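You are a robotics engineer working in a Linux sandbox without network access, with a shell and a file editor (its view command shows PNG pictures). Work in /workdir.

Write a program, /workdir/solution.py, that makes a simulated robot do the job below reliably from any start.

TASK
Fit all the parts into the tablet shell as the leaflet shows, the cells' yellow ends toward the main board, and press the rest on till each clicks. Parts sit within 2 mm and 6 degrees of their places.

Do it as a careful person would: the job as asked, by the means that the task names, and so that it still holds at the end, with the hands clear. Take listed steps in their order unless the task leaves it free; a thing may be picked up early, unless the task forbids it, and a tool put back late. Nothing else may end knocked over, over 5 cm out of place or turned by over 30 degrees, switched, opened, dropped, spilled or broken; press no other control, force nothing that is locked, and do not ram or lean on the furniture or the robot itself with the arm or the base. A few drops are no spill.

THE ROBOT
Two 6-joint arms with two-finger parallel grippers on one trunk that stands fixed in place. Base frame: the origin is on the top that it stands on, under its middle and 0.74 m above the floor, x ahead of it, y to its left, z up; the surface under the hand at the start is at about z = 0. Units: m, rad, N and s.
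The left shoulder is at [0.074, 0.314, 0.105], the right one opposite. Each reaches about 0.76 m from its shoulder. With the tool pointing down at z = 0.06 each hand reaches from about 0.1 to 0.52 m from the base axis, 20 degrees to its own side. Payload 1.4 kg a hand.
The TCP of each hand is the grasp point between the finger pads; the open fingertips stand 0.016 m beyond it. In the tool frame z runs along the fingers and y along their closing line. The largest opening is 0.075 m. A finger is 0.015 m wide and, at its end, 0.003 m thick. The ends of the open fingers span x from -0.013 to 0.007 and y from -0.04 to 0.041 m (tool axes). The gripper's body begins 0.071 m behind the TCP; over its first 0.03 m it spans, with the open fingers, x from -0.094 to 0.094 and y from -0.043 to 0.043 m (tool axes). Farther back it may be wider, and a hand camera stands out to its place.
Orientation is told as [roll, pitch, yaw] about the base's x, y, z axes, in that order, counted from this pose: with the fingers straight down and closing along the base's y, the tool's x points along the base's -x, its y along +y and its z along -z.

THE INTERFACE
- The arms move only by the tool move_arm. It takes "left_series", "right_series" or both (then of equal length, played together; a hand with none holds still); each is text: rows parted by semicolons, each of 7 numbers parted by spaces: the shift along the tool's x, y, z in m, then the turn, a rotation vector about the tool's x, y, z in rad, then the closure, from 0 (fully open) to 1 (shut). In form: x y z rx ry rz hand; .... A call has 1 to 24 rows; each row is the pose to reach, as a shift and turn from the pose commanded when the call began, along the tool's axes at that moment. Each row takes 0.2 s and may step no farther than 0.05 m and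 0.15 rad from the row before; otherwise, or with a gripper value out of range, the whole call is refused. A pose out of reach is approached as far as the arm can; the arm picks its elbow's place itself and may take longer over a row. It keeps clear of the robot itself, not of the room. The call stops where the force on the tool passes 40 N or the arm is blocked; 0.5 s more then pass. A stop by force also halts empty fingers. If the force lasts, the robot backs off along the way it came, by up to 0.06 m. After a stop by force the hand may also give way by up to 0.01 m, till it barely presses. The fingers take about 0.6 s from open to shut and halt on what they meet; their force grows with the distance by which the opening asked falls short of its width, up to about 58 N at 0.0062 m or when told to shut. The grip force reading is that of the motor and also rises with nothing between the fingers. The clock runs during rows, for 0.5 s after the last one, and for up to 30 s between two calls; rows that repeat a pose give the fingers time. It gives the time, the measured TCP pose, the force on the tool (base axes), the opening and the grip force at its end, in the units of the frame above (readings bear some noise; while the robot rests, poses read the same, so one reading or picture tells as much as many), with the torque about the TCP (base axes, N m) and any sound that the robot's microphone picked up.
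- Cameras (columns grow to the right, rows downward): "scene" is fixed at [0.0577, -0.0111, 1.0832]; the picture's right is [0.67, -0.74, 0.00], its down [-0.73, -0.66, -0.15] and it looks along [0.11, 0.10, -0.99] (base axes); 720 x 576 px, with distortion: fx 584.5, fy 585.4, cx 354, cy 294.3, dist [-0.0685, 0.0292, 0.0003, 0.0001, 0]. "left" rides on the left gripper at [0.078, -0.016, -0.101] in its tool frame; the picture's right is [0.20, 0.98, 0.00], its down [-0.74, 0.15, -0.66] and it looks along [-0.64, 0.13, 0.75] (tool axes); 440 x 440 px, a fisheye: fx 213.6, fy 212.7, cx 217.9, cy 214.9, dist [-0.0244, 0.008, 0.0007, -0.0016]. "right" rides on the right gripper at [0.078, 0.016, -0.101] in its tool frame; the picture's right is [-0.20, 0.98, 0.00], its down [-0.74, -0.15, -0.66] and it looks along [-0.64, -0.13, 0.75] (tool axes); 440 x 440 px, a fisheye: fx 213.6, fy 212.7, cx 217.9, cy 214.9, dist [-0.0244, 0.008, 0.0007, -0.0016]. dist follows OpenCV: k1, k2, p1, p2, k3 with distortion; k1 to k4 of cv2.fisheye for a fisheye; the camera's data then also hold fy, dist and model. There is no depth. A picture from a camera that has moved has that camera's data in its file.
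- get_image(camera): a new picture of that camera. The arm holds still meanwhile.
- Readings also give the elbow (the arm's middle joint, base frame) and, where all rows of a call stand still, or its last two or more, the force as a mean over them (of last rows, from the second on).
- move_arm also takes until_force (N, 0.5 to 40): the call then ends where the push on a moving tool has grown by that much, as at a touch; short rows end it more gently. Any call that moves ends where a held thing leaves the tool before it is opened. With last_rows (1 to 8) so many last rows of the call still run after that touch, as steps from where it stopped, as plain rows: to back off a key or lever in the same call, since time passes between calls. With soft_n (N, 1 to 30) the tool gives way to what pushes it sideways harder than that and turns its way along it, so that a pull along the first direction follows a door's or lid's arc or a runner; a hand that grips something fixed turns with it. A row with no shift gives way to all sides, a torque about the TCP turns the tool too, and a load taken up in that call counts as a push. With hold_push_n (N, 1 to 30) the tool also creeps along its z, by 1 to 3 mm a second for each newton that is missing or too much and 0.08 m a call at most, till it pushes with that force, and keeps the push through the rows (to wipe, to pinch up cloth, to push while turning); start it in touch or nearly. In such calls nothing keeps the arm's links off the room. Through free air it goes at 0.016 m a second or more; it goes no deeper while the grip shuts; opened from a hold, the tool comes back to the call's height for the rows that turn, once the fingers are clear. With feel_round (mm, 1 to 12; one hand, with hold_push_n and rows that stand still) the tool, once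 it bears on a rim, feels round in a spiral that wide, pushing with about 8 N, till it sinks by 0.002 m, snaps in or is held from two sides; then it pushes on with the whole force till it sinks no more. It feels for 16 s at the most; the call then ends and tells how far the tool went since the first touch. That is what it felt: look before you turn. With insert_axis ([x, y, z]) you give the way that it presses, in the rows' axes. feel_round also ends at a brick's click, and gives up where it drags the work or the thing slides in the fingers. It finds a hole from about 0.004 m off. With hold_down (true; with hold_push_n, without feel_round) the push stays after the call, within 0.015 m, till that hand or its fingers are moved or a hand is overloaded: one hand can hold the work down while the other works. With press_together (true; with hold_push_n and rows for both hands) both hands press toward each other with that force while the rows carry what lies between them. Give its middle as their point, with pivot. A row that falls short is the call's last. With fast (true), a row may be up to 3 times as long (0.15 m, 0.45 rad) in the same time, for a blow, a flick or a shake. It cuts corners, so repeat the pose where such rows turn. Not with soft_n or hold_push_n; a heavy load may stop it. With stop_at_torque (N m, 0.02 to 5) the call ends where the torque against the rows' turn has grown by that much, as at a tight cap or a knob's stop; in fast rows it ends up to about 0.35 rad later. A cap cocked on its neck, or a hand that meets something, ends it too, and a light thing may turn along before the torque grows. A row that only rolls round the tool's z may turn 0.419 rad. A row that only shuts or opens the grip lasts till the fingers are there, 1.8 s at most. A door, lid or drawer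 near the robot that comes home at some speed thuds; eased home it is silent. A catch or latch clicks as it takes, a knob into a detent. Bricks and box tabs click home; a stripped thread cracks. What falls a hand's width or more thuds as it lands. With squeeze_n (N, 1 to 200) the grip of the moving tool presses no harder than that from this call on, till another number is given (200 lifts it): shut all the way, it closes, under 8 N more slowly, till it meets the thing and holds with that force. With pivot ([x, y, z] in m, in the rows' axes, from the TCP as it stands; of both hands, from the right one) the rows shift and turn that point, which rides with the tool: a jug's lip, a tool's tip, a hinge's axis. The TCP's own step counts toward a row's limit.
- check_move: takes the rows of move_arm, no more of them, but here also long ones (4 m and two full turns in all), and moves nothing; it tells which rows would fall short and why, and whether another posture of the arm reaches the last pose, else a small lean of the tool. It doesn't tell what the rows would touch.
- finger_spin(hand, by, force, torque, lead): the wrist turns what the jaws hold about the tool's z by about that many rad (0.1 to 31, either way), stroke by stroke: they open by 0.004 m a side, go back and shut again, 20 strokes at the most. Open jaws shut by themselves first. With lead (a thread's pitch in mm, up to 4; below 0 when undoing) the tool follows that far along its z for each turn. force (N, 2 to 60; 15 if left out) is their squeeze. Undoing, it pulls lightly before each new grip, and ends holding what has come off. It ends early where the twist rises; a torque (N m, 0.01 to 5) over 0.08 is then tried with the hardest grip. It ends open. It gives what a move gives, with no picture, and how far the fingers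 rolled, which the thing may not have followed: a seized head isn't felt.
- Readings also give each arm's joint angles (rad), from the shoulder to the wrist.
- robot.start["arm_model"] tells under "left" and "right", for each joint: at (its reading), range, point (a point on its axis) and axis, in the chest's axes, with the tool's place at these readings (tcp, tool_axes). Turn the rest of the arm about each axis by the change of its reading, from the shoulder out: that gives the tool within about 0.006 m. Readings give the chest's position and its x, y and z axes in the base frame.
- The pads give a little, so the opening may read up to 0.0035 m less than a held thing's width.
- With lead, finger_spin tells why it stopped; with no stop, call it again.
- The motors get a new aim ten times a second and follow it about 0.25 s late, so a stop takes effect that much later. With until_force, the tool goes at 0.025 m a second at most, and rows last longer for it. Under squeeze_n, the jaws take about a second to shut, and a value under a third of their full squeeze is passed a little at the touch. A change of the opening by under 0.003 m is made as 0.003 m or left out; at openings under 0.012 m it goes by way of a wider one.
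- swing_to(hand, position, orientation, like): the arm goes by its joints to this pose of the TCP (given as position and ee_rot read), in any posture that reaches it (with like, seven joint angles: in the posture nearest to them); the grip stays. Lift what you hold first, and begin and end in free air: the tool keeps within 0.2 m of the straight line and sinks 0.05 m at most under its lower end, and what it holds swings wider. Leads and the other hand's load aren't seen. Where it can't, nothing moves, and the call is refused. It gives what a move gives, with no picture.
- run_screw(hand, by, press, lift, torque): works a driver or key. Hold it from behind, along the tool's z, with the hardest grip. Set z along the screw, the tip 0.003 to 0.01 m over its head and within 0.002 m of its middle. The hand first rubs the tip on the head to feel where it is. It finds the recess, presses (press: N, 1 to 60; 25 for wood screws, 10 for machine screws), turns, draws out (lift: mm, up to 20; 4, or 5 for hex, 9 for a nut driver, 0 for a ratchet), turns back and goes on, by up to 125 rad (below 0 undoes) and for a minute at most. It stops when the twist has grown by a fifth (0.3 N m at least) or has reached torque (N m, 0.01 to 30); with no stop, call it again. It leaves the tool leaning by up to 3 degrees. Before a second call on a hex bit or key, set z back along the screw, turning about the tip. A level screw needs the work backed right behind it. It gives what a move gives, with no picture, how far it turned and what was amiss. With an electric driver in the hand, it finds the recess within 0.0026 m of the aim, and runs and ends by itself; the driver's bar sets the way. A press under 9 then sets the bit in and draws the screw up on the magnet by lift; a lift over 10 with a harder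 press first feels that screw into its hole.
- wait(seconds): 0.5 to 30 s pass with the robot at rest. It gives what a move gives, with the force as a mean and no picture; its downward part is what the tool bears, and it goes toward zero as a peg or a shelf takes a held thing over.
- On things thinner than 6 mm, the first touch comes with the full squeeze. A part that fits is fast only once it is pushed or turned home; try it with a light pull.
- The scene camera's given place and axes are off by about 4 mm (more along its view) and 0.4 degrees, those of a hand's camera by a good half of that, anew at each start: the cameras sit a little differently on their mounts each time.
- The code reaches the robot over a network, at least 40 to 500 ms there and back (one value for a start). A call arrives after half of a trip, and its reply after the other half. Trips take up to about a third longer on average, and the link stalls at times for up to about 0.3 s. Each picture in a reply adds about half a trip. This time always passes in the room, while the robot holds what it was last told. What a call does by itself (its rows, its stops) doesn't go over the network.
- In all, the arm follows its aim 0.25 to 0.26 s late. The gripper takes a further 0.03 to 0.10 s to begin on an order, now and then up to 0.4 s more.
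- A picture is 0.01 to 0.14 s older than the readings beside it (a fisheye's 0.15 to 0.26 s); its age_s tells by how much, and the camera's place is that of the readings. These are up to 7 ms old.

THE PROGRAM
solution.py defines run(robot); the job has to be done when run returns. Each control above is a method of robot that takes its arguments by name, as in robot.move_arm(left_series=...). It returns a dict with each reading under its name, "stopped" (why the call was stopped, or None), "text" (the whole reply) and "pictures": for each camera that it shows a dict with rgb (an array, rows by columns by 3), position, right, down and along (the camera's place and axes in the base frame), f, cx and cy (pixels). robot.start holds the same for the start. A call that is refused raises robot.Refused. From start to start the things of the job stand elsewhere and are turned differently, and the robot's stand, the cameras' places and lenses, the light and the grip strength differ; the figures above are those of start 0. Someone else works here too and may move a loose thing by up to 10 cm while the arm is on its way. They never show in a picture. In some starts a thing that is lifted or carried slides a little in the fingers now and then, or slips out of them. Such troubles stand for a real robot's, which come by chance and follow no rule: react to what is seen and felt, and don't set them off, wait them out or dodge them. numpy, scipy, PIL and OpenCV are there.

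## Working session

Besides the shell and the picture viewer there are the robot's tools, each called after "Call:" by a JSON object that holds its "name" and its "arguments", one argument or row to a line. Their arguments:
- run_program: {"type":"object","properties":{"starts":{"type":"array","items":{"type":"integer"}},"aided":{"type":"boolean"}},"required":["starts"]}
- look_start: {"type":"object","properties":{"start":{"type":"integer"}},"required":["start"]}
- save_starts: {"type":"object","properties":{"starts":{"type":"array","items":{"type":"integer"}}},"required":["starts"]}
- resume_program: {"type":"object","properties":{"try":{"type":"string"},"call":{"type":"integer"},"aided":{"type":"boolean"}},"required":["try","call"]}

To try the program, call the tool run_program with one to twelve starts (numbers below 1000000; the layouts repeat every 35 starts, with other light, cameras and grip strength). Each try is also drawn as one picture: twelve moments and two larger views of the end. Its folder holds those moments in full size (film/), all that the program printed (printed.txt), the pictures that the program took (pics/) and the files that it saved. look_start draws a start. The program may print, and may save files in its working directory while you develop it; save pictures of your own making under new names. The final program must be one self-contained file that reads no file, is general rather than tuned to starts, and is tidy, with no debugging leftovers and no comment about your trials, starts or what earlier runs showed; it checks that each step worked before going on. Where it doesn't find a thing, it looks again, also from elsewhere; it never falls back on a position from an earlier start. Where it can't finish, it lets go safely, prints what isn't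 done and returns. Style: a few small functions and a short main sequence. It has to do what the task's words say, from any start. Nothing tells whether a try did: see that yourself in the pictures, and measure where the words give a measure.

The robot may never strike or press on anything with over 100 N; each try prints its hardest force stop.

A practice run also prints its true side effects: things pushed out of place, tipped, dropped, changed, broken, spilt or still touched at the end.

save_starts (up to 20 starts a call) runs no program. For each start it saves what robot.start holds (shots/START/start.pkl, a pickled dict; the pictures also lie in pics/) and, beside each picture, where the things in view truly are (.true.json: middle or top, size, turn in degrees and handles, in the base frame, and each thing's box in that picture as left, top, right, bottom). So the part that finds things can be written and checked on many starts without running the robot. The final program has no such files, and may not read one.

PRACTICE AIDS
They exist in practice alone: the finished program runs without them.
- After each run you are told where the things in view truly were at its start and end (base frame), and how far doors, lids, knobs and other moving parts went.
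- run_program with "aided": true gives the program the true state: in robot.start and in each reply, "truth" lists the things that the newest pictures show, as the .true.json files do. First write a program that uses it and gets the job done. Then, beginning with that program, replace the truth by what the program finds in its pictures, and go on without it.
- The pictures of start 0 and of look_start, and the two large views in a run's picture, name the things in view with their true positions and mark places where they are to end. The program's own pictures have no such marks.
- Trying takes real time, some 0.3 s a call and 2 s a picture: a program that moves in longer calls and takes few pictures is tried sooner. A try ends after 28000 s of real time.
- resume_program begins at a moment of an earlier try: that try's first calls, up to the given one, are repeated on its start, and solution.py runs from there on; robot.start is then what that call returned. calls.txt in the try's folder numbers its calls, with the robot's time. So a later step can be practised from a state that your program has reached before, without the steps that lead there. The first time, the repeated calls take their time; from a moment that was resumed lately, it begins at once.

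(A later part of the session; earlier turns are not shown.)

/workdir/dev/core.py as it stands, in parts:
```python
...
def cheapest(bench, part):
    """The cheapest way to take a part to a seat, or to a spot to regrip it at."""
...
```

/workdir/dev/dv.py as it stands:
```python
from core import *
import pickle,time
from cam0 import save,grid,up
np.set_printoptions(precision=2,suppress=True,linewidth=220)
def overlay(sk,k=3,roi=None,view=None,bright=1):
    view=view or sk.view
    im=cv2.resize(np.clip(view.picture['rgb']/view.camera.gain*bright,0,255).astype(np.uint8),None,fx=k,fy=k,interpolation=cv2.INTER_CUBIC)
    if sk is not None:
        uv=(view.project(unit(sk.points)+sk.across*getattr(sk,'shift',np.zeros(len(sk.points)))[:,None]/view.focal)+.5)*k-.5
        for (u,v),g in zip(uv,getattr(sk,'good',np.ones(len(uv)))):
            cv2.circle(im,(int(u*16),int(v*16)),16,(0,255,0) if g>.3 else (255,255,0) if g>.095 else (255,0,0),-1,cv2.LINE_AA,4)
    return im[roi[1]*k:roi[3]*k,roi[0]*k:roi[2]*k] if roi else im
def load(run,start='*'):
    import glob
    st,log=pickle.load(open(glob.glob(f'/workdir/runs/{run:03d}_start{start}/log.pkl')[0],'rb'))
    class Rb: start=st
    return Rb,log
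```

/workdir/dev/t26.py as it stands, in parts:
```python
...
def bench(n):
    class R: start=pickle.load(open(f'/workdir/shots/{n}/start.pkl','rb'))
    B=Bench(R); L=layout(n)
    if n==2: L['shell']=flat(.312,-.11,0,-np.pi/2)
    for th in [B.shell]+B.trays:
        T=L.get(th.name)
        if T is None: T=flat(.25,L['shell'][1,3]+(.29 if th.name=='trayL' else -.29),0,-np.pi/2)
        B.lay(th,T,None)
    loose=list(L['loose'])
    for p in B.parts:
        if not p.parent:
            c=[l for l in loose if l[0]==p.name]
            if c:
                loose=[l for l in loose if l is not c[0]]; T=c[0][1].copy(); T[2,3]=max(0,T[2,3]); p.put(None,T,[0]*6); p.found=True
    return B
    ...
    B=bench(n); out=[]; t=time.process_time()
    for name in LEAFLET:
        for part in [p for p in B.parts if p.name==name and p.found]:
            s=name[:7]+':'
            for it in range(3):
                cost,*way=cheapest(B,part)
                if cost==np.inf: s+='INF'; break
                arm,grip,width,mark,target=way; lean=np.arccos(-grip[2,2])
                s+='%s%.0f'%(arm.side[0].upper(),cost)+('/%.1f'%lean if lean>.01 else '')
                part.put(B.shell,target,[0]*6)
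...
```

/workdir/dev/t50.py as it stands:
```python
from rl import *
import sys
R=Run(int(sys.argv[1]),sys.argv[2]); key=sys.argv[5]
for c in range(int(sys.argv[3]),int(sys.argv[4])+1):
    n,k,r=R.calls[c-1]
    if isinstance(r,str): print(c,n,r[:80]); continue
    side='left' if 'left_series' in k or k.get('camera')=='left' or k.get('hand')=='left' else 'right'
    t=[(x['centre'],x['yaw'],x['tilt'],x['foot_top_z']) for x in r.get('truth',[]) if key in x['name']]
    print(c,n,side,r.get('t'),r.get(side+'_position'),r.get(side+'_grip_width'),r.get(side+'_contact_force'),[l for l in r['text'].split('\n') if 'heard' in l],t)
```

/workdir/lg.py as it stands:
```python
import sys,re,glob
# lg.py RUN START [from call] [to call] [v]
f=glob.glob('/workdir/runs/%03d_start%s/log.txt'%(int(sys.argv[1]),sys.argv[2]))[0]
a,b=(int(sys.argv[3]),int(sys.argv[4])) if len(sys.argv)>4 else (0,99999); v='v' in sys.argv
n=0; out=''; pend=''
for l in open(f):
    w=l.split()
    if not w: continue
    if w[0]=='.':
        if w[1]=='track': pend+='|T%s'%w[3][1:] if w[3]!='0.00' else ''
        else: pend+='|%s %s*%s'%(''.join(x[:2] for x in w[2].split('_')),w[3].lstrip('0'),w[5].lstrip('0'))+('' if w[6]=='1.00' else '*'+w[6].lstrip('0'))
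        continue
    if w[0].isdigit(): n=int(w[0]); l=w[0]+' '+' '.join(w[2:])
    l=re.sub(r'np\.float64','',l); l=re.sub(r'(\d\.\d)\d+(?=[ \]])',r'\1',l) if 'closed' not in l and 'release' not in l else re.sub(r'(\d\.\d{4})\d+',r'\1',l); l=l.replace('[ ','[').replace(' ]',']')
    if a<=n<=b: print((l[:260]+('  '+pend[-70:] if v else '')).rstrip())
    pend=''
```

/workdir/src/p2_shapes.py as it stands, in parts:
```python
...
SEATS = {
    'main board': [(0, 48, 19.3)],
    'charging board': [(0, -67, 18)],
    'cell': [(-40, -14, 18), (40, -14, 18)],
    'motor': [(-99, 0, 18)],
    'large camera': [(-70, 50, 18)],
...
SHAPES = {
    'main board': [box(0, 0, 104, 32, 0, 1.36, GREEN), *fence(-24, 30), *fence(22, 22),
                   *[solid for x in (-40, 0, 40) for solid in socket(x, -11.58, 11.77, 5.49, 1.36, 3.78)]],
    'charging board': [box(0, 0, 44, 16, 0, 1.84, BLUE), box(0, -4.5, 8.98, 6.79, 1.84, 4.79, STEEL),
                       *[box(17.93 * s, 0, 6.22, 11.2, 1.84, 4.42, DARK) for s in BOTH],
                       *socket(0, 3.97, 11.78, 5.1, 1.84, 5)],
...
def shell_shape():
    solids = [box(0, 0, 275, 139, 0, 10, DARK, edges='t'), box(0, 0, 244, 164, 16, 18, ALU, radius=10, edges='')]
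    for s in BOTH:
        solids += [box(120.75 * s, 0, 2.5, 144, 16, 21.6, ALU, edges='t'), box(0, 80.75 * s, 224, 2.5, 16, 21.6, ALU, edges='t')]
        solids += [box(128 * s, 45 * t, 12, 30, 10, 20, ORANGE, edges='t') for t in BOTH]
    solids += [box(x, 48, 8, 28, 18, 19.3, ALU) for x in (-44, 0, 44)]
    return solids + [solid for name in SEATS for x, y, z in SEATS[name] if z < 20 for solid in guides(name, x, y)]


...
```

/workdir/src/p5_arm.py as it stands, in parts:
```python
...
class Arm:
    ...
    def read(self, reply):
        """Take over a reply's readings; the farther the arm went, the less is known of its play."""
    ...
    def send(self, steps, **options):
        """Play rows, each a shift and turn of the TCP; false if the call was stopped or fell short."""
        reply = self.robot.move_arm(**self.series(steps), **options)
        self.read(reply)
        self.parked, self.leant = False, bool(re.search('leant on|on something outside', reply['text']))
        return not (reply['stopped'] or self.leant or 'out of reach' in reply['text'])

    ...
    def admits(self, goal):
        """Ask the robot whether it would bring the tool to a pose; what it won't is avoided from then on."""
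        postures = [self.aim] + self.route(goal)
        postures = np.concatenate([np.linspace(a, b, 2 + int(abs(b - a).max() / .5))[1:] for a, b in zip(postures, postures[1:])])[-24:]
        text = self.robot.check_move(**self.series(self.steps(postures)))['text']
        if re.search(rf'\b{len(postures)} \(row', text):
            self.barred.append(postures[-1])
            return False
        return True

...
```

```bash
cd /workdir/dev && cat >> dv.py <<'E'
OLD=dict(board='main board',charger='charging board',large='large camera',small='small camera',longcan='long can',shortcan='short can',longrib='long ribbon',shortrib='short ribbon',trayL='left tray',trayR='right tray')
SHAPES.update({k:SHAPES[v] for k,v in OLD.items()})
NEW={v:k for k,v in OLD.items()}
E
cat layouts.py | head -30; python3 - <<'E'
s=open('t26.py').read()
s=s.replace("T=L.get(th.name)","T=L.get(NEW.get(th.name,th.name))").replace("th.name=='trayL'","th.name=='left tray'").replace("l[0]==p.name","l[0]==NEW.get(p.name,p.name)").replace("in LEAFLET","in SEATS").replace("name[:7]","''.join(x[:2] for x in name.split())")
s=s.replace("cost,*way=cheapest(B,part)","cost,arm,grip,width,sh,mark,target=cheapest(B,part)").replace("arm,grip,width,mark,target=way; ","").replace("'%s%.0f'%(arm.side[0].upper(),cost)","'%s%.0f%s'%(arm.side[0].upper(),cost,'h%d'%mark[0]*(name=='main board')+'s'*int(sh))")
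open('t26.py','w').write(s)
E
timeout 550 python3 t26.py "range(0,35,3)"
```

```text
from dv import *
import json,glob
exec(open('/workdir/exp/lab.py').read().split('class Lab')[0])
NAMES={'battery cell':'cell','main board':'board','short ribbon':'shortrib','speaker box':'speaker','large camera':'large','small camera':'small','vibration motor':'motor','charging board':'charger','long ribbon':'longrib','long shield can':'longcan','short shield can':'shortcan','copper heat spreader':'spreader'}
def truth(n):
    T={}
    for f in glob.glob(f'/workdir/shots/{n%35}/pics/*.true.json'):
        for t in json.load(open(f))['things']:
            if t['name'] in NAMES: T[(NAMES[t['name']],tuple(t['centre']))]=t
    return T
def layout(n):
    n%=35; T=truth(n); F=pickle.load(open('/workdir/dev/found.pkl','rb'))[n]
    sh=F['shell'][0][1]; y={2:-.16,23:.09,28:-.01,29:-.11,30:.09}
    L=dict(shell=flat(*((.312,y[n]) if n in y else sh[:2,3]),0,-np.pi/2))
    for name,keys in (('trayL',('large','small','motor')),('trayR',('longcan','shortcan','spreader','longrib'))):
        for k,x,y,a in stands()[name]:
            t=[t for (kk,_),t in T.items() if kk==k and k in keys and t['tilt']==0]
            if t: L[name]=flat(*t[0]['centre'][:2],0,np.radians(t[0]['yaw']))@flat(-x*MM,-y*MM); break
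    L['loose']=[(k,flat(*t['centre'][:2],t['centre'][2]-.002,np.radians(t['yaw'])),t['tilt']) for (k,_),t in T.items() if k in('cell','board')]
    return LTraceback (most recent call last):
  File "/workdir/dev/t26.py", line 21, in <module>
    B=bench(n); out=[]; t=time.process_time()
  File "/workdir/dev/t26.py", line 6, in bench
    B=Bench(R); L=layout(n)
                  ~~~~~~^^^
  File "/workdir/dev/layouts.py", line 16, in layout
    for k,x,y,a in stands()[name]:
                   ^^^^^^
NameError: name 'stands' is not defined
```

```bash
cd /workdir/dev && sed -i "s/for k,x,y,a in stands()\[name\]:/for k,x,y,a in [(NEW.get(k,k),*r) for k,*r in STANDS[OLD[name]]]:/" layouts.py && timeout 550 python3 t26.py "range(0,35,3)"
```

```text
0 1s sp:L1 sp:L1 sp:L1 sp:L2 mo:L1 ce:L4 ce:L2 sp:R3/0.2
3 1s sp:L1 sp:L1 sp:L1 sp:L1 mo:L1 ce:L3 ce:R2 sp:R2/0.2
6 1s sp:R1 sp:R1 sp:R1 sp:R8/0.3 mo:R1 ce:R2 ce:R8/0.3 sp:R1
9 1s sp:L1 sp:L1 sp:L3/0.2 sp:R4/0.3 mo:L1 ce:R2 ce:R2/0.1 sp:R1
12 1s sp:L1 sp:L1 sp:L1 sp:L1 mo:L1 ce:L4 ce:L4 sp:R2/0.2
15 1s sp:L2/0.1 sp:R2/0.1 sp:R1 sp:R1 mo:R1 ce:R2 ce:L3/0.2 sp:R1
18 1s sp:R1 sp:R1 sp:R1 sp:R1 mo:R1 ce:R3/0.1 ce:R3/0.2 sp:R1
21 1s sp:L1 sp:L1 sp:R4/0.3 sp:R2/0.1 mo:L1 ce:R2 ce:L3/0.1 sp:R2
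24 1s sp:L1 sp:L1 sp:L1 sp:L1 mo:L1 ce:R2 sp:R2/0.2
27 1s sp:L1 sp:L1 sp:L4/0.2 sp:R3/0.3 mo:L1 ce:L2s ce:L3/0.1 sp:R1
30 1s sp:L1 sp:L1 sp:L1 sp:L1 mo:L1 ce:R2 ce:L4/0.2 sp:R3/0.2
33 1s sp:L1 sp:L1 sp:L2/0.1 sp:L3/0.3 mo:L1 ce:L5 ce:L2 sp:R1
```

```bash
cd /workdir/dev && sed -i "s/in SEATS/in core.SEATS/" t26.py && timeout 550 python3 t26.py "range(0,35)" | awk '{printf "%s %s %s %s | ", $1,$2,$3,$4; for(i=5;i<=NF;i++) if ($i ~ />|INF|[RL][5-9]|[RL][0-9][0-9]/) printf "%s ", $i; print ""}'
```

```text
0 3s mabo:R6h5s/0.1 chbo:R2s | smca:L8 
1 2s mabo:R4h3s chbo:R2 | 
2 2s mabo:R4h2s/0.1 chbo:R2 | ce:L5/0.2 
3 2s mabo:L2h6/0.1 chbo:L2s | smca:L5/0.1 shri:L5/0.4 
4 2s mabo:R6h5s/0.1 chbo:R3 | 
5 2s mabo:R2h0s chbo:R3s | lori:R8/0.4 
6 2s mabo:R3h0s/0.1 chbo:R2s/0.1 | ce:R8/0.3 sp:R8/0.3 
7 3s mabo:R1h6 chbo:R6s/0.2>R1s | ce:R5/0.1>L2 
8 2s mabo:R4h4s chbo:R2 | 
9 2s mabo:R5h1s/0.1 chbo:R5s/0.3 | 
10 2s mabo:R5h0s>L2h0s chbo:L1s | 
11 2s mabo:R1h6s chbo:R2 | 
12 2s mabo:L1h6s chbo:L1s | shri:L5/0.4 
13 2s mabo:R1h6 chbo:R1s | 
14 2s mabo:R2h0s chbo:R3s/0.1 | 
15 2s mabo:R2h6s chbo:R2 | 
16 2s mabo:R4h1s/0.2 chbo:R2s/0.1 | ce:L5/0.1>R2 
17 2s mabo:R1h6 chbo:R3s/0.2 | 
18 2s mabo:R4h2s chbo:R2 | 
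19 2s mabo:R3h0s/0.1 chbo:R3 | lori:R6/0.5 
20 2s mabo:R7h2s/0.4 chbo:R1s | 
21 2s mabo:R2h1s chbo:R2 | 
22 2s mabo:L1h6s chbo:L1s | 
23 3s mabo:L2h1s chbo:L1s | ce:L5 shri:L5/0.4 
24 2s mabo:R4h1s/0.2 chbo:R1s | 
25 2s mabo:R2h0s chbo:R2 | ce:L5>R2 
26 2s mabo:R2h0s chbo:R2s/0.1 | ce:R5/0.1>R2 
27 2s mabo:R4h3s chbo:R2 | 
28 2s mabo:R2h0s chbo:R3 | mo:L8/0.3 
29 2s mabo:R3h8 chbo:R6s/0.2>R1s | 
30 2s mabo:L1h6 chbo:L2s | 
31 2s mabo:R2h0s chbo:R2 | 
32 2s mabo:R2h0s chbo:R3/0.1 | lori:R6/0.4 
33 2s mabo:R7h0s chbo:R2 | ce:L5 
34 3s mabo:R7h1s/0.2>L2h0s chbo:L1s | 
```

Call:
{"name": "run_program", "arguments": {
  "starts": [140,144,146,150,160,174],
  "aided": true
}}

```text
start 140: the program ran to its end; ended at 943 s after 645 calls; force stops 0; side effects: none; picture: runs/024_start140/film.png
truly, at the start (base frame, m): battery cell middle [0.433, 0.047, 0.002], turned 119.0 degrees; battery cell middle [0.334, 0.469, 0.009], turned -56.0 degrees; main board middle [0.17, -0.243, 0.006], turned 61.0 degrees; short ribbon middle [0.231, -0.194, 0.013], turned -108.0 degrees; short ribbon middle [0.217, -0.236, 0.013], turned -108.0 degrees; speaker box middle [0.255, 0.44, 0.015], turned -96.0 degrees; speaker box middle [0.251, 0.396, 0.015], turned -96.0 degrees; speaker box middle [0.246, 0.352, 0.015], turned -96.0 degrees; speaker box middle [0.242, 0.308, 0.015], turned -96.0 degrees; large camera middle [0.179, 0.381, 0.015], turned -96.0 degrees; small camera middle [0.174, 0.331, 0.015], turned -96.0 degrees; vibration motor middle [0.184, 0.431, 0.014], turned -96.0 degrees; charging board middle [0.251, -0.131, 0.014], turned 72.0 degrees; long ribbon middle [0.345, -0.281, 0.013], turned -108.0 degrees; long shield can middle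 [0.3, -0.203, 0.013], turned -108.0 degrees; short shield can middle [0.318, -0.146, 0.013], turned -108.0 degrees
truly, at the end (base frame, m): battery cell middle [0.301, 0.05, 0.02], turned -90.0 degrees; battery cell middle [0.301, 0.13, 0.02], turned -90.0 degrees; main board middle [0.363, 0.09, 0.021], turned -90.0 degrees; short ribbon middle [0.231, -0.194, 0.013], turned -108.0 degrees; short ribbon middle [0.34, 0.05, 0.024], turned -91.0 degrees; speaker box middle [0.267, -0.009, 0.021], turned -90.0 degrees; speaker box middle [0.363, 0.189, 0.021], turned -90.0 degrees; speaker box middle [0.363, -0.009, 0.021], turned -90.0 degrees; speaker box middle [0.267, 0.189, 0.021], turned -90.0 degrees; large camera middle [0.365, 0.16, 0.021], turned -89.0 degrees; small camera middle [0.365, 0.02, 0.02], turned -91.0 degrees; vibration motor middle [0.315, 0.189, 0.02], turned -92.0 degrees; charging board middle [0.248, 0.09, 0.02], turned -90.0 degrees; long ribbon middle [0.302, 0.09, 0.024], turned -90.0 degrees; long shield can middle [0.369, 0.114, 0.023], turned -90.0 degrees; short shield can middle [0.369, 0.068, 0.023], turned -88.0 degrees
Not done: not found: short ribbon

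start 144: the program ran to its end; ended at 734 s after 684 calls; force stops 0; side effects: none; picture: runs/024_start144/film.png
truly, at the start (base frame, m): battery cell middle [0.423, 0.354, 0.01], turned -35.0 degrees; battery cell middle [0.065, 0.138, 0.002], turned -68.0 degrees; main board middle [0.15, -0.373, 0.002], turned -76.0 degrees; short ribbon middle [0.224, -0.283, 0.013], turned -97.0 degrees; short ribbon middle [0.219, -0.327, 0.013], turned -97.0 degrees; speaker box middle [0.327, 0.317, 0.015], turned -84.0 degrees; speaker box middle [0.331, 0.273, 0.015], turned -84.0 degrees; speaker box middle [0.335, 0.229, 0.015], turned -84.0 degrees; speaker box middle [0.34, 0.185, 0.015], turned -84.0 degrees; large camera middle [0.263, 0.244, 0.015], turned -84.0 degrees; small camera middle [0.268, 0.194, 0.015], turned -84.0 degrees; vibration motor middle [0.258, 0.294, 0.014], turned -84.0 degrees; charging board middle [0.232, -0.218, 0.014], turned 83.0 degrees; long ribbon middle [0.352, -0.348, 0.013], turned -97.0 degrees; long shield can middle [0.293, -0.279, 0.013], turned -97.0 degrees; short shield can middle [0.301, -0.219, 0.013], turned -97.0 degrees
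truly, at the end (base frame, m): battery cell middle [0.301, 0.03, 0.02], turned -90.0 degrees; battery cell middle [0.301, -0.05, 0.02], turned -90.0 degrees; main board middle [0.363, -0.01, 0.021], turned -90.0 degrees; short ribbon middle [0.224, -0.283, 0.013], turned -97.0 degrees; short ribbon middle [0.219, -0.327, 0.013], turned -97.0 degrees; speaker box middle [0.342, 0.284, 0.003], turned -66.0 degrees; speaker box middle [0.419, 0.239, 0.022], turned -92.0 degrees; speaker box middle [0.379, 0.212, 0.026], turned -146.0 degrees; speaker box middle [0.405, 0.129, 0.035], turned -49.0 degrees; large camera middle [0.407, 0.171, 0.027], turned 166.0 degrees; small camera middle [0.348, 0.162, 0.024], turned 72.0 degrees; vibration motor middle [0.314, 0.088, 0.031], turned -95.0 degrees; charging board middle [0.248, -0.01, 0.02], turned -90.0 degrees; long ribbon middle [0.352, -0.348, 0.013], turned -97.0 degrees; long shield can middle [0.293, -0.279, 0.013], turned -97.0 degrees; short shield can middle [0.301, -0.219, 0.013], turned -97.0 degrees
Not done: the motor does not stay in its seat

start 146: the program ran to its end; ended at 21 s after 14 calls; force stops 0; side effects: none; picture: runs/024_start146/film.png
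truly, at the start (base frame, m): battery cell middle [0.229, -0.008, 0.002], turned 104.0 degrees; battery cell middle [-0.044, -0.344, 0.002], turned -174.0 degrees; main board middle [0.054, -0.45, 0.002], turned 142.0 degrees; short ribbon middle [0.063, -0.713, 0.013], turned -98.0 degrees; short ribbon middle [0.057, -0.757, 0.013], turned -98.0 degrees; speaker box middle [0.22, -0.089, 0.015], turned -90.0 degrees; speaker box middle [0.22, -0.133, 0.015], turned -90.0 degrees; speaker box middle [0.22, -0.177, 0.015], turned -90.0 degrees; speaker box middle [0.22, -0.221, 0.015], turned -90.0 degrees; large camera middle [0.15, -0.155, 0.015], turned -90.0 degrees; small camera middle [0.15, -0.205, 0.015], turned -90.0 degrees; vibration motor middle [0.15, -0.105, 0.014], turned -90.0 degrees; charging board middle [0.072, -0.647, 0.014], turned 82.0 degrees; long ribbon middle [0.191, -0.778, 0.013], turned -98.0 degrees; long shield can middle [0.132, -0.709, 0.013], turned -98.0 degrees; short shield can middle [0.14, -0.65, 0.013], turned -98.0 degrees
truly, at the end (base frame, m): battery cell middle [0.229, -0.008, 0.002], turned 104.0 degrees; battery cell middle [-0.044, -0.344, 0.002], turned -174.0 degrees; main board middle [0.054, -0.45, 0.002], turned 142.0 degrees; short ribbon middle [0.063, -0.713, 0.013], turned -98.0 degrees; short ribbon middle [0.057, -0.757, 0.013], turned -98.0 degrees; speaker box middle [0.22, -0.089, 0.015], turned -90.0 degrees; speaker box middle [0.22, -0.133, 0.015], turned -90.0 degrees; speaker box middle [0.22, -0.177, 0.015], turned -90.0 degrees; speaker box middle [0.22, -0.221, 0.015], turned -90.0 degrees; large camera middle [0.15, -0.155, 0.015], turned -90.0 degrees; small camera middle [0.15, -0.205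, 0.015], turned -90.0 degrees; vibration motor middle [0.15, -0.105, 0.014], turned -90.0 degrees; charging board middle [0.072, -0.647, 0.014], turned 82.0 degrees; long ribbon middle [0.191, -0.778, 0.013], turned -98.0 degrees; long shield can middle [0.132, -0.709, 0.013], turned -98.0 degrees; short shield can middle [0.14, -0.65, 0.013], turned -98.0 degrees

start 150: the program ran to its end; ended at 270 s after 155 calls; force stops 0; side effects: none; picture: runs/024_start150/film.png
truly, at the start (base frame, m): battery cell middle [0.119, 0.458, 0.002], turned -101.0 degrees; battery cell middle [0.16, 0.031, 0.002], turned -70.0 degrees; main board middle [0.313, -0.304, 0.002], turned 11.0 degrees; short ribbon middle [0.223, -0.17, 0.013], turned -90.0 degrees; short ribbon middle [0.223, -0.214, 0.013], turned -90.0 degrees; speaker box middle [0.339, 0.398, 0.015], turned -91.0 degrees; speaker box middle [0.338, 0.354, 0.015], turned -91.0 degrees; speaker box middle [0.337, 0.31, 0.015], turned -91.0 degrees; speaker box middle [0.336, 0.266, 0.015], turned -91.0 degrees; large camera middle [0.267, 0.334, 0.015], turned -91.0 degrees; small camera middle [0.266, 0.284, 0.015], turned -91.0 degrees; vibration motor middle [0.268, 0.384, 0.014], turned -91.0 degrees; charging board middle [0.223, -0.104, 0.014], turned 90.0 degrees; long ribbon middle [0.358, -0.219, 0.013], turned -90.0 degrees; long shield can middle [0.291, -0.158, 0.013], turned -90.0 degrees; short shield can middle [0.291, -0.098, 0.013], turned -90.0 degrees
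truly, at the end (base frame, m): battery cell middle [0.119, 0.458, 0.002], turned -101.0 degrees; battery cell middle [0.16, 0.031, 0.002], turned -70.0 degrees; main board middle [0.363, 0.09, 0.021], turned -90.0 degrees; short ribbon middle [0.223, -0.17, 0.013], turned -90.0 degrees; short ribbon middle [0.223, -0.214, 0.013], turned -90.0 degrees; speaker box middle [0.339, 0.398, 0.015], turned -91.0 degrees; speaker box middle [0.338, 0.354, 0.015], turned -91.0 degrees; speaker box middle [0.337, 0.31, 0.015], turned -91.0 degrees; speaker box middle [0.336, 0.266, 0.015], turned -91.0 degrees; large camera middle [0.267, 0.334, 0.015], turned -91.0 degrees; small camera middle [0.266, 0.284, 0.015], turned -91.0 degrees; vibration motor middle [0.268, 0.384, 0.014], turned -91.0 degrees; charging board middle [0.241, -0.365, 0.002], turned 14.0 degrees; long ribbon middle [0.358, -0.219, 0.013], turned -90.0 degrees; long shield can middle [0.291, -0.158, 0.013], turned -90.0 degrees; short shield can middle [0.291, -0.098, 0.013], turned -90.0 degrees
Not done: not found: charging board

start 160: the program ran to its end; ended at 701 s after 534 calls; force stops 0; side effects: none; picture: runs/024_start160/film.png
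truly, at the start (base frame, m): battery cell middle [0.295, 0.054, 0.006], turned -24.0 degrees; battery cell middle [0.206, -0.317, 0.006], turned -127.0 degrees; main board middle [0.181, -0.833, 0.002], turned -25.0 degrees; short ribbon middle [0.142, -0.663, 0.013], turned -94.0 degrees; short ribbon middle [0.139, -0.707, 0.013], turned -94.0 degrees; speaker box middle [0.319, -0.096, 0.015], turned -92.0 degrees; speaker box middle [0.318, -0.14, 0.015], turned -92.0 degrees; speaker box middle [0.316, -0.184, 0.015], turned -92.0 degrees; speaker box middle [0.315, -0.228, 0.015], turned -92.0 degrees; large camera middle [0.247, -0.16, 0.015], turned -92.0 degrees; small camera middle [0.245, -0.21, 0.015], turned -92.0 degrees; vibration motor middle [0.249, -0.11, 0.014], turned -92.0 degrees; charging board middle [0.147, -0.598, 0.014], turned 86.0 degrees; long ribbon middle [0.273, -0.721, 0.013], turned -94.0 degrees; long shield can middle [0.211, -0.655, 0.013], turned -94.0 degrees; short shield can middle [0.215, -0.596, 0.013], turned -94.0 degrees
truly, at the end (base frame, m): battery cell middle [0.301, -0.45, 0.02], turned -90.0 degrees; battery cell middle [0.301, -0.37, 0.02], turned -90.0 degrees; main board middle [0.363, -0.41, 0.021], turned -90.0 degrees; short ribbon middle [0.142, -0.664, 0.013], turned -94.0 degrees; short ribbon middle [0.139, -0.707, 0.013], turned -94.0 degrees; speaker box middle [0.324, -0.145, 0.014], turned -96.0 degrees; speaker box middle [0.336, -0.189, 0.019], turned -81.0 degrees; speaker box middle [0.291, -0.244, 0.025], turned 2.0 degrees; speaker box middle [0.376, -0.296, 0.024], turned 137.0 degrees; large camera middle [0.245, -0.216, 0.022], turned 51.0 degrees; small camera middle [0.273,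 -0.27, 0.027], turned 105.0 degrees; vibration motor middle [0.315, -0.311, 0.02], turned -89.0 degrees; charging board middle [0.248, -0.41, 0.02], turned -91.0 degrees; long ribbon middle [0.273, -0.721, 0.013], turned -94.0 degrees; long shield can middle [0.211, -0.655, 0.013], turned -94.0 degrees; short shield can middle [0.215, -0.596, 0.013], turned -94.0 degrees
Not done: the large camera does not stay in its seat

start 174: the program ran to its end; ended at 1083 s after 958 calls; force stops 0; side effects: none; picture: runs/024_start174/film.png
truly, at the start (base frame, m): battery cell middle [0.161, 0.47, 0.002], turned 97.0 degrees; battery cell middle [0.393, 0.375, 0.014], turned -106.0 degrees; main board middle [0.411, -0.326, 0.002], turned -25.0 degrees; short ribbon middle [0.255, -0.183, 0.013], turned -84.0 degrees; short ribbon middle [0.26, -0.227, 0.013], turned -84.0 degrees; speaker box middle [0.319, 0.402, 0.015], turned -88.0 degrees; speaker box middle [0.321, 0.358, 0.015], turned -88.0 degrees; speaker box middle [0.323, 0.314, 0.015], turned -88.0 degrees; speaker box middle [0.325, 0.27, 0.015], turned -88.0 degrees; large camera middle [0.252, 0.333, 0.015], turned -88.0 degrees; small camera middle [0.254, 0.283, 0.015], turned -88.0 degrees; vibration motor middle [0.25, 0.383, 0.014], turned -88.0 degrees; charging board middle [0.248, -0.117, 0.014], turned 96.0 degrees; long ribbon middle [0.395, -0.216, 0.013], turned -84.0 degrees; long shield can middle [0.322, -0.163, 0.013], turned -84.0 degrees; short shield can middle [0.315, -0.103, 0.013], turned -84.0 degrees
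truly, at the end (base frame, m): battery cell middle [0.301, 0.05, 0.02], turned -90.0 degrees; battery cell middle [0.301, 0.13, 0.02], turned -90.0 degrees; main board middle [0.363, 0.09, 0.021], turned -90.0 degrees; short ribbon middle [0.34, 0.13, 0.024], turned -88.0 degrees; short ribbon middle [0.34, 0.05, 0.024], turned -86.0 degrees; speaker box middle [0.363, -0.009, 0.021], turned -90.0 degrees; speaker box middle [0.267, -0.009, 0.021], turned -90.0 degrees; speaker box middle [0.267, 0.189, 0.021], turned -90.0 degrees; speaker box middle [0.363, 0.189, 0.021], turned -90.0 degrees; large camera middle [0.365, 0.16, 0.021], turned -91.0 degrees; small camera middle [0.365, 0.02, 0.02], turned -88.0 degrees; vibration motor middle [0.315, 0.189, 0.02], turned -89.0 degrees; charging board middle [0.248, 0.09, 0.02], turned -90.0 degrees; long ribbon middle [0.302, 0.09, 0.024], turned -90.0 degrees; long shield can middle [0.369, 0.114, 0.023], turned -90.0 degrees; short shield can middle [0.369, 0.068, 0.023], turned -90.0 degrees
Not done: not found: spreader
```

```bash
cd /workdir; tail -8 runs/024_start146/log.txt | cut -c1-200; cat > ls.py <<'E'
import sys,glob,re
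# ls.py RUN [START...] : one line per attempt
for f in sorted(glob.glob('/workdir/runs/%03d_start*/log.txt'%int(sys.argv[1]))):
    s=f.split('start')[1].split('/')[0]
    if len(sys.argv)>2 and s not in sys.argv[2:]: continue
    out=[]; cur=''
    for l in open(f):
        w=l.split()
        if len(w)<3 or not w[0].isdigit():
            if 'Error' in l: out.append(l.strip()[:100])
            continue
        k=w[2]
        if k=='PART':
            if cur: out.append(cur)
            cur='%s:%s'%(w[0],''.join(x[:2] for x in w[3:-1]))
        elif k=='plan': cur+=' '+w[4][0].upper()+w[3].split('.')[0]
        elif k=='closed': cur+=' c'
        elif k=='drop': cur+=' LOST' if 'False' in l else 'd'
        elif k=='press': cur+='P' if 'snap' in l else 'p'
        elif k=='DONE': cur+='+'
        elif k=='found' and cur: cur+=' f'
        elif k in('moved','SECURE'): cur+=' '+k
        elif k=='!': cur+=' !'+('left' if 'left the tool' in l else 'lean' if 'leant' in l or 'blocked' in l else 'chk' if 'check_move' in l else 'reach' if 'out of reach' in l else 'pop' if 'pop' in l else 'thud' if 'thud' in l else 'force' if 'force' in l else l.split('[')[1][:30])
        elif k=='late': cur+='~'
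        elif k=='END': cur+=' END'+w[0]
    out.append(cur)
    print(s,'|',' | '.join(re.sub(r' [LR][0-4] cdp*P?\+$','',o) if 1 else o for o in out))
E
python3 ls.py 24 | cut -c1-900
```

```text
  File "solution.py", line 562, in fit
    if not sketch.trace(wanted):
           ~~~~~~~~~~~~^^^^^^^^
  File "solution.py", line 421, in trace
    lines = np.concatenate(lines)
ValueError: need at least one array to concatenate

  14   19 END cpu 4.066803528
140 | 16:mabo R8 !chk R8 R6 cd~pP+ | 79:chbo | 124:ce | 153:ce | 184:mo | 227:laca | 264:smca L8 !chk L8 !chk L8 !chk L9 !chk L9 !chk L10 cdpP+ | 305:sp | 336:sp | 376:sp | 412:sp | 449:loca R4 c~dpP+ | 501:shca | 539:lori | 573:shri | 607:shri L3 !chk R4 END645
144 |  !lean !lean f | 34:mabo R6 cdpP+ | 80:chbo | 124:ce | 156:ce R1 !reach | 165:ce R2 !chk R2 !reach | 176:ce R2 !chk R2 !chk | 216:mo L1 c~~~d | 259:mo L1 | 281:mo L1~ | 298:mo L1 c~~~d | 355:mo L1~ | 374:mo L1 | 398:mo L1 !chk L1 !chk L1 !chk L2 !chk L2~ | 421:mo R2~ | 438:mo R2~ | 464:mo L2 | 488:mo L2 c~~~d | 539:mo L2~pppp | 587:mo L2 c~~~d | 644:mo L2~ | 659:mo R2~ END684
146 | ValueError: need at least one array to concatenate |  END14
150 | 29:mabo R4 f | 36:mabo | 77:chbo L1 !chk L2 !chk L2 !chk R2 cd | 110:chbo R1 !chk L1 !thud END155
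160 | 15:mabo R9 | 23:mabo R7 f R4~ | 36:mabo | 76:chbo | 111:ce R3~ | 130:ce | 163:ce | 204:mo | 243:laca R1 f | 251:laca R1 f R1~ | 274:laca R1 f | 308:laca R1 f f | 323:laca R4 R1~ | 350:laca R1~ | 371:laca R2~ | 394:laca R2 !chk R2 c | 412:laca R2~ | 423:laca R2~ | 446:laca R3~ | 461:laca R3~ | 482:laca R3 | 510:laca R4 !chk R4~ | 522:laca R4~ END534
174 | 17:mabo R5 cd | 42:mabo | 90:chbo | 129:ce L4 | 161:ce | 191:mo | 233:laca L1 cdpppp | 274:laca L1 c | 291:laca | 327:smca | 372:sp | 407:sp | 440:sp | 479:sp | 515:loca L3~ c~dP+ | 559:shca L2 c~d | 583:shca L6 cdpP+ | 617:lori | 657:shri | 697:shri L4 c !reach !reach !reach !reachd !reach !reach !lean !lean !lean !lean !lean !reach !reach f | 745:shri L3 !chk L4 !chk R4 cd~pP+ | 792:sp R3 cdpppppppp !reachpppp | 874:sp L2 c | 899:sp L2 c | 913:sp L4~~ END958
```

```bash
cd /workdir && python3 lg.py 24 144 0 34 | cut -c1-220; python3 lg.py 24 144 156 260 v | cut -c1-170; cd dev; python3 t50.py 24 144 216 260 'motor' | grep get_im | cut -c38-120 | uniq
```

```text
7 found shell score 0.9 [313.5 -13.6 0.] -89.16767559553244
8 scene [313.0 -9.3 0.0] -89.648679939739
10 settled [3.8 -0.6]
10 found cell score 0.6 [61.5 138.3 0.0] -67.7332808550533
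13 found left tray score 0.9 [344.9 253.4 0.0] -83.89864374970779
13 settled [116.1 -133.5]
13 found cell score 0.8 [419.6 354.9 7.4] -34.20090238813477
16 found right tray score 0.7 [307.0 -275.1 -0.1] -96.83289241314753
31 ! move_arm ['the right forearm leant on something, up to 18 N']
32 ! swing_to ['the right forearm leant on something, up to 15 N']
34 settled [7.3 7.9]
34 found main board score 0.9 [151.1 -371.0 -0.6] -75.4651899561794
34 PART main board 0
34 plan 6.5 right lean 0.1 (5, 0, np.False_) True [0. 48. 19.3]
156 DONE cell [0.1 -0.4 -0.2 -1.1 -0.0 1.0]  |T.86|ce .78*.92*.90
156 PART cell 0
156 plan 1.7 right lean 0.0 (1, 0, np.False_) False [40. -14. 18.]
163 ! move_arm ["right hand out of reach, approached as far as the arm can: row 2 (row 2: the arm would meet the robot's body; short by 0.0 m and 0.0 rad)"]  |T.80|ce .92
165 lies [-187.7 -236.2 -17.4 6.7 -9.7 377.0]
165 PART cell 1
165 plan 2.0 right lean 0.0 (0, 2, np.False_) False [40. -14. 18.]
166 ! check_move ['right hand would fall short: row 5 (row 5: the arm would meet the other arm; short by 0.0 m and 0.0 rad; no clear posture reaches the last pose from he
166 plan 2.2 right lean -0.1 (0, 2, np.False_) False [40. -14. 18.]
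173 miss [-0.8 -1.2 1.0 4.5 -3.2 1.5] 0.83  |T.62|ce .90*.96|ce .90*.93
174 ! move_arm ['right hand out of reach, approached as far as the arm can: row 1 (row 1: the arm would meet the other arm; short by 0.0 m and 0.0 rad)']
176 lies [-187.4 -237.9 -16.3 4.1 12.5 384.6]
176 PART cell 2
176 plan 2.3 right lean 0.0 (3, 0, np.False_) False [40. -14. 18.]
177 ! check_move ["right hand would fall short: row 5 (row 5: the arm would meet the robot's body; short by 0.0 m and 0.0 rad; no clear posture reaches the last pose from
177 plan 2.3 right lean 0.0 (5, 0, np.False_) False [40. -14. 18.]
178 ! check_move ["right hand would fall short: row 5 (row 5: the arm would meet the robot's body; short by 0.0 m and 0.0 rad; no clear posture reaches the last pose from
178 plan 2.3 left lean 0.0 (0, 0, np.False_) False [40. -14. 18.]
186 miss [1.7 0.5 1.0 -5.4 0.4 -0.9] 0.81  |T.79|ce .92*.97|ce .87*.93
188 miss [0.9 0.6 0.9 -5.3 4.3 -1.4] 0.81  |ce .86*.94
190 miss [2.0 0.8 0.3 -0.2 -3.1 -0.8] 0.83  |ce .89*.94
192 miss [0.9 -0.0 -0.1 1.8 1.2 1.4] 0.84  |ce .85*.98
193 closed 0.0653 [-0.93 0.03 0.11] plan z 0.3 [0.3 0. 0.3]
196 in hand [1.17 -0.05 0.04 0.48 -3.83 1.48] release 0.0033 0.78  |T.96|ce .85*.92*.99
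198 miss [-0.7 0.2 -1.4 -4.8 -0.9 -1.2] 0.79  |T.96|ce .85*.93*.99
200 miss [-0.1 0.6 -0.1 -2.4 -5.4 -1.6] 0.69  |T.93|ce .74*.94*.88
202 miss [-0.7 0.8 -1.4 -0.1 -1.6 7.6] 0.76  |T.94|ce .82*.93*.97
204 miss [1.3 1.0 -0.7 -0.7 -0.7 3.1] 0.79  |T.95|ce .86*.92*.98
206 miss [0.5 0.4 -1.6 -0.6 0.1 0.2] 0.69  |T.95|ce .75*.92*.90
208 miss [-0.1 -0.3 -1.8 -3.8 0.5 0.1] 0.77  |T.94|ce .83*.93*.96
210 miss [0.8 0.2 2.1 -2.3 -0.5 0.4] 0.80  |T.96|ce .85*.94*.99
212 miss [0.4 -0.0 0.8 -2.4 0.9 0.7] 0.79  |T.95|ce .85*.93*.99
212 drop [0.4 -0.0 4.1 -2.4 0.9 0.7]
215 lies [-0.1 -0.0 0.3 -1.2 -0.7 -0.7]  |T.97|ce .88*.94*.92
216 DONE cell [-0.0 -0.0 0.0 0.1 -0.3 -0.1]  |T.96|ce .90*.94*.92
216 PART motor 0
216 plan 1.2 left lean 0.0 (1, 0, np.False_) False [-99. 0. 18.]
223 miss [-0.4 0.2 -0.8 6.6 -2.2 0.2] 0.83  |T.64|mo .96*.94*.95|T.85|mo .84*.99
225 miss [1.2 0.3 0.5 3.8 8.1 -3.8] 0.66  |T.79|mo .67*.99
226 closed 0.0116 [-1.19 -0.31 -0.53] plan z -0.5 [-0.9 -0.9 1.7]
229 shifted [1.7 2.0 -0.3 -142.3 141.8 34.2]  |T.70|mo .29*.61|mo .75*1.00
229 in hand [2.62 2.85 0.22 -142.38 141.81 34.2] release 0.0043 0.75  |mo .72*.98
231 miss [-0.2 -0.3 3.2 14.9 10.8 -6.9] 0.59  |T.65|mo .59*1.00*.91
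233 miss [-0.6 -0.6 2.9 3.1 1.8 -0.4] 0.59  |T.66|mo .59*1.00*.91
234 late [0. -0.0 -0.0 0.0 0.0 0.]
238 in hand [2.41 2.87 0.14 -147.49 159.05 33.46] release 0.0042 0.65  |T.68|mo .65*1.00*.92
240 miss [0.4 1.1 3.3 5.7 -8. -0.0] 0.56  |T.65|mo .56*1.00*.91|mo .18*.79*.38|mo .22*.90*.78
242 miss [0.1 0.9 3.6 6.2 -4.7 -0.7] 0.41  |T.65|mo .41*1.00*.88|mo .56*1.00*.90
244 miss [0.0 0.8 3.8 6.8 -5.4 -1.0] 0.56  |T.64|mo .56*1.00*.91|mo .69*1.00*.92|mo .17*.85*.70
245 late [-0. -0.0 -0.0 0.0 0.0 -0.]
249 in hand [2.28 2.71 0.36 -154.56 153.76 34.39] release 0.0044 0.65  |T.68|mo .65*1.00*.76
251 miss [1.7 1.8 2.9 -3.1 -3.4 4.6] 0.35  |T.65|mo .35*1.00*.62|mo .39*.95*.66|mo .17*.86*.28
253 miss [1.7 1.8 8.2 6.7 -18.4 -1.5] 0.44  |T.64|mo .44*1.00*.88|mo .06*.81*.00|mo .17*.84*.72
254 late [-0. -0.0 -0.0 0.0 -0.0 -0.]
256 drop [2.4 1.2 14.0 9.2 -20.9 2.4]
259 shifted [2.3 4.9 2.3 34.6 -41.1 3.2]  |T.70|mo .16*.03*.75|mo .88*.99
259 lies [4.7 6.1 3.3 34.6 -41.0 5.6]
259 PART motor 1
259 plan 1.1 left lean 0.0 (2, 0, np.False_) False [-99. 0. 18.]
e [] [([0.258, 0.294, 0.014], -84.0, 0, [0.012, 0.017])]
e [] [([0.316, 0.089, 0.053], -91.0, 9, [0.049, 0.056])]
e [] [([0.313, 0.091, 0.034], -92.0, 3, [0.032, 0.037])]
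e [] [([0.313, 0.091, 0.034], -92.0, 3, [0.031, 0.037])]
e [] [([0.312, 0.092, 0.052], -92.0, 3, [0.05, 0.055])]
e [] [([0.315, 0.09, 0.034], -92.0, 4, [0.031, 0.037])]
e [] [([0.315, 0.09, 0.034], -92.0, 4, [0.032, 0.037])]
e [] [([0.312, 0.09, 0.049], -92.0, 3, [0.046, 0.052])]
e [] [([0.316, 0.088, 0.033], -92.0, 4, [0.031, 0.036])]
e [] [([0.316, 0.088, 0.034], -92.0, 5, [0.031, 0.037])]
e [] [([0.316, 0.088, 0.031], -91.0, 6, [0.028, 0.034])]
```

View /workdir/runs/024_start144/film.png

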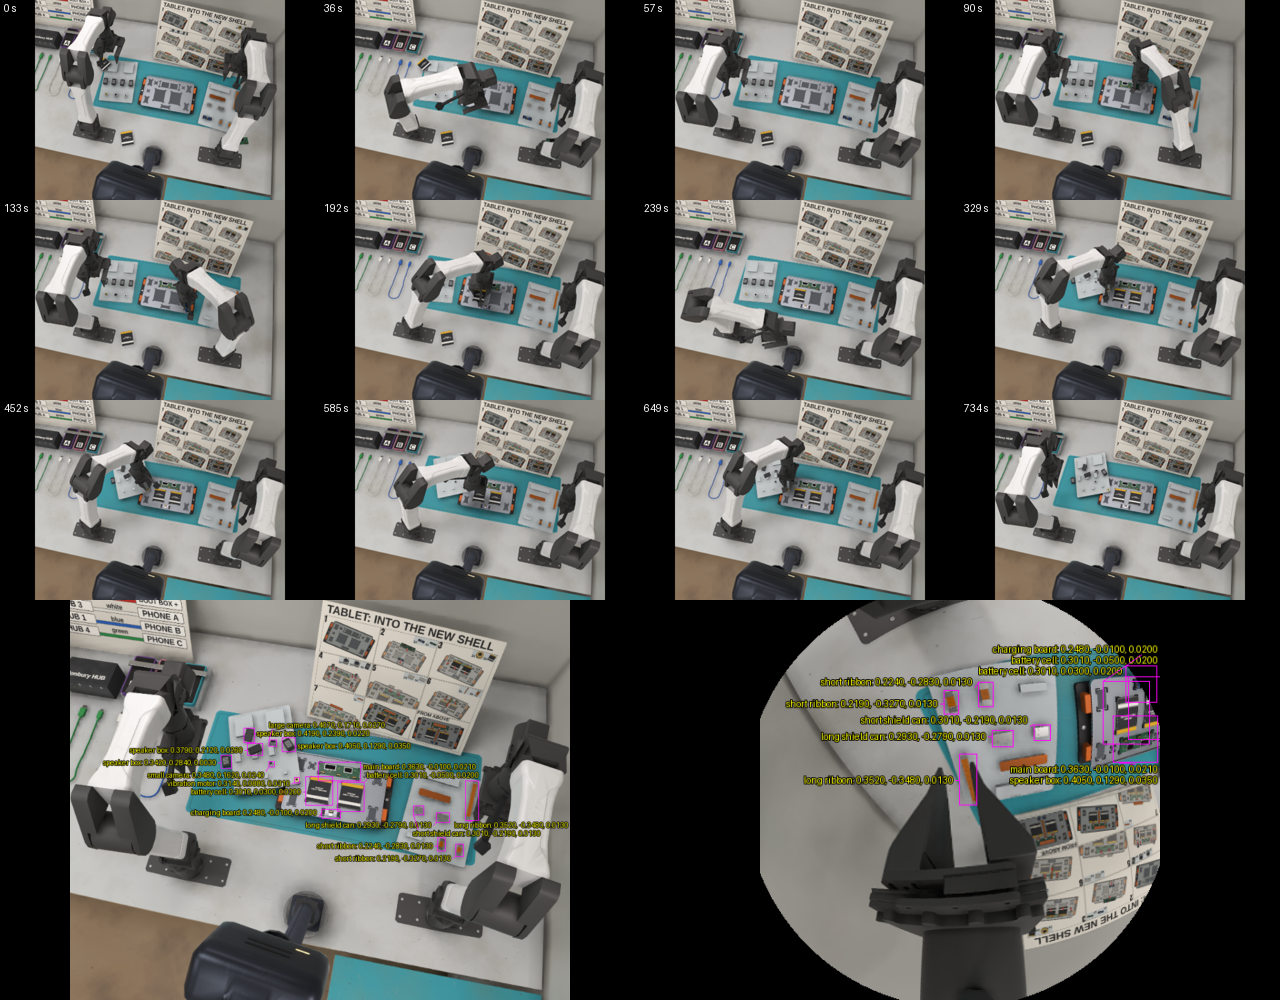

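```bash
cd /workdir && python3 lg.py 24 150 77 160 v | cut -c1-150; cd dev; python3 t50.py 24 150 88 118 'charging' | cut -c1-170 | awk '!/check/' | tail -22
```

```text
77 DONE main board [0.0 0.0 0.0 -0.4 -0.6 6.1]  |T.97|mabo .89*.98*.91
77 PART charging board 0
77 plan 1.5 left lean 0.0 (1, 0, np.False_) True [0. -67. 18.]
79 ! check_move ['left hand would fall short: row 7, 8 (row 7: joint 6 at its end (1 is at the shoulder); short by 0.0 m and 2.1 rad; another posture 
79 plan 2.1 left lean -0.1 (1, 0, np.False_) True [0. -67. 18.]
80 ! check_move ['left hand would fall short: row 7, 8 (row 7: joint 6 at its end (1 is at the shoulder); short by 0.0 m and 2.1 rad; another posture 
80 plan 2.1 left lean 0.1 (1, 0, np.False_) True [0. -67. 18.]
81 ! check_move ['left hand would fall short: row 7, 8 (row 7: joint 6 at its end (1 is at the shoulder); short by 0.0 m and 2.1 rad; another posture 
81 plan 2.3 right lean 0.0 (1, 2, np.False_) True [0. -67. 18.]
88 miss [0.0 -0. 0.2 4.2 -4.9 -4.1] 0.70  |T.91|chbo .84*.97*.95|T.90|chbo .72*.97*.84
90 miss [0.2 -0.8 1.1 7.6 -3.1 -0.6] 0.64  |T.88|chbo .64*1.00*.63
92 closed 0.011 [-0.25 0.88 0.9] plan z 1.9 [-0.1 0.2 5.7]
97 in hand [-0.15 0.3 0.04 8.8 10.85 -1.05] release 0.0033 0.59  |T.97|chbo .60*.97*.73|chbo .61*.98*.73|chbo .62*.98*.73
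99 miss [-1.4 -1.3 0.3 -5.1 4.4 -0.7] 0.54  |T.97|chbo .56*.98*.76|chbo .58*.98*.77|chbo .56*.98*.76
101 miss [0.1 0.1 -2.0 -0.3 -2.5 0.9] 0.48  |T.96|chbo .50*.98*.58|chbo .43*.98*.51|chbo .40*.98*.48
103 miss [0.0 0.2 -1.7 2.2 -2.0 -4.1] 0.51  |T.97|chbo .52*.98*.62|chbo .39*.98*.51|chbo .38*.98*.51
105 miss [-0.1 -0.1 -1.7 2.0 -0.0 0.4] 0.48  |T.96|chbo .49*.98*.54|chbo .45*.98*.50|chbo .45*.98*.48
107 miss [-0.0 0.1 -0.5 2.0 2.2 -0.8] 0.49  |T.96|chbo .50*.97*.61|chbo .46*.98*.55|chbo .47*.97*.56
107 drop [-0.0 0.1 2.7 2.0 2.2 -0.8]
110 shifted [0.8 -10.9 5.5 -65.2 13.4 6.0]  |T.95|chbo .19*.11*.40|chbo .27*.10*.50|chbo .53*.98*.78
110 lies [0.8 -10.8 6.5 -65.2 13.4 5.2]  36|chbo .75*.00*.00|chbo .13*.10*.00|chbo .42*.02*.77|chbo .14*.00*.00
110 PART charging board 1
110 plan 1.3 right lean 0.0 (1, 0, np.False_) True [0. -67. 18.]
112 ! check_move ['right hand would fall short: row 7, 8 (row 7: joint 6 at its end (1 is at the shoulder); short by 0.0 m and 3.0 rad; another postur
112 plan 1.5 left lean 0.0 (1, 0, np.False_) True [0. -67. 18.]
146 ! move_arm ['heard: thud']  05*.47|chbo .54*.20*.81|chbo .29*.05*.46|chbo .37*.06*.69|chbo .43*.07
155 END cpu 44.765742118  00|chbo .81*.97*.00|chbo .78*.97*.00|chbo .81*.00*.00|chbo .11*.05*.00
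93 move_arm right 150.9 [0.211, -0.0963, 0.0651] 0.011 [-0.9, -1.1, -0.8] [] [([0.22, -0.108, 0.047], 90.0, 1, [0.044, 0.05])]
94 swing_to right 151.8 [0.2107, -0.0959, 0.065] 0.011 [1.1, 0.2, 0.0] [] [([0.219, -0.108, 0.047], 90.0, 1, [0.045, 0.05])]
95 move_arm right 157.4 [0.256, -0.0053, 0.0813] 0.011 [-0.4, -1.6, 0.3] [] [([0.264, -0.018, 0.064], -155.0, 1, [0.061, 0.067])]
96 move_arm right 160.5 [0.2423, 0.1026, 0.0731] 0.011 [0.7, 0.7, 1.0] [] [([0.252, 0.085, 0.052], -90.0, 0, [0.049, 0.054])]
97 get_image right None None None None [] [([0.252, 0.085, 0.051], -90.0, 1, [0.048, 0.054])]
98 move_arm right 162.5 [0.2366, 0.1087, 0.0504] 0.011 [-0.2, 1.0, 0.8] [] [([0.247, 0.091, 0.029], -90.0, 1, [0.026, 0.032])]
99 get_image right None None None None [] [([0.247, 0.091, 0.029], -90.0, 1, [0.026, 0.031])]
100 move_arm right 164.4 [0.2396, 0.1062, 0.0426] 0.011 [-0.2, 0.0, 2.0] [] [([0.248, 0.09, 0.021], -90.0, 2, [0.019, 0.024])]
101 get_image right None None None None [] [([0.248, 0.09, 0.022], -90.0, 1, [0.019, 0.025])]
102 move_arm right 166.4 [0.2396, 0.1061, 0.0434] 0.011 [-1.4, -1.3, -1.3] [] [([0.248, 0.09, 0.022], -90.0, 1, [0.019, 0.025])]
103 get_image right None None None None [] [([0.248, 0.09, 0.022], -90.0, 1, [0.019, 0.025])]
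104 move_arm right 168.3 [0.2385, 0.1063, 0.0436] 0.011 [-0.9, -0.1, -1.1] [] [([0.248, 0.09, 0.022], -89.0, 2, [0.019, 0.025])]
105 get_image right None None None None [] [([0.248, 0.09, 0.022], -89.0, 2, [0.019, 0.025])]
106 move_arm right 170.4 [0.2393, 0.1063, 0.0444] 0.011 [-0.5, -0.5, 0.0] [] [([0.248, 0.09, 0.023], -90.0, 2, [0.02, 0.026])]
107 get_image right None None None None [] [([0.248, 0.09, 0.023], -90.0, 2, [0.02, 0.026])]
108 move_arm right 172.7 [0.2397, 0.1062, 0.0452] 0.0236 [-1.0, -1.1, -0.6] [] [([0.248, 0.09, 0.022], -89.0, 0, [0.019, 0.025])]
109 move_arm right 173.8 [0.2384, 0.1041, 0.0647] 0.0236 [0.6, -0.5, -0.2] [] [([0.248, 0.088, 0.041], -89.0, 1, [0.038, 0.044])]
110 get_image right None None None None [] [([0.248, 0.088, 0.041], -89.0, 1, [0.038, 0.044])]
113 move_arm right 181.1 [0.2744, -0.2385, 0.1356] 0.0236 [1.9, 2.0, 0.5] [] [([0.276, -0.242, 0.118], 140.0, 1, [0.115, 0.121])]
114 move_arm right 183.6 [0.2517, -0.2954, 0.1574] 0.0236 [-0.4, 1.0, -1.2] [] [([0.254, -0.295, 0.14], 92.0, 2, [0.137, 0.143])]
117 move_arm left 187.6 [0.2422, 0.0881, 0.0867] 0.032 [-1.0, 1.9, -0.4] [] [([0.254, -0.296, 0.14], 92.0, 2, [0.137, 0.143])]
118 get_image left None None None None [] [([0.254, -0.296, 0.14], 92.0, 2, [0.137, 0.143])]
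```

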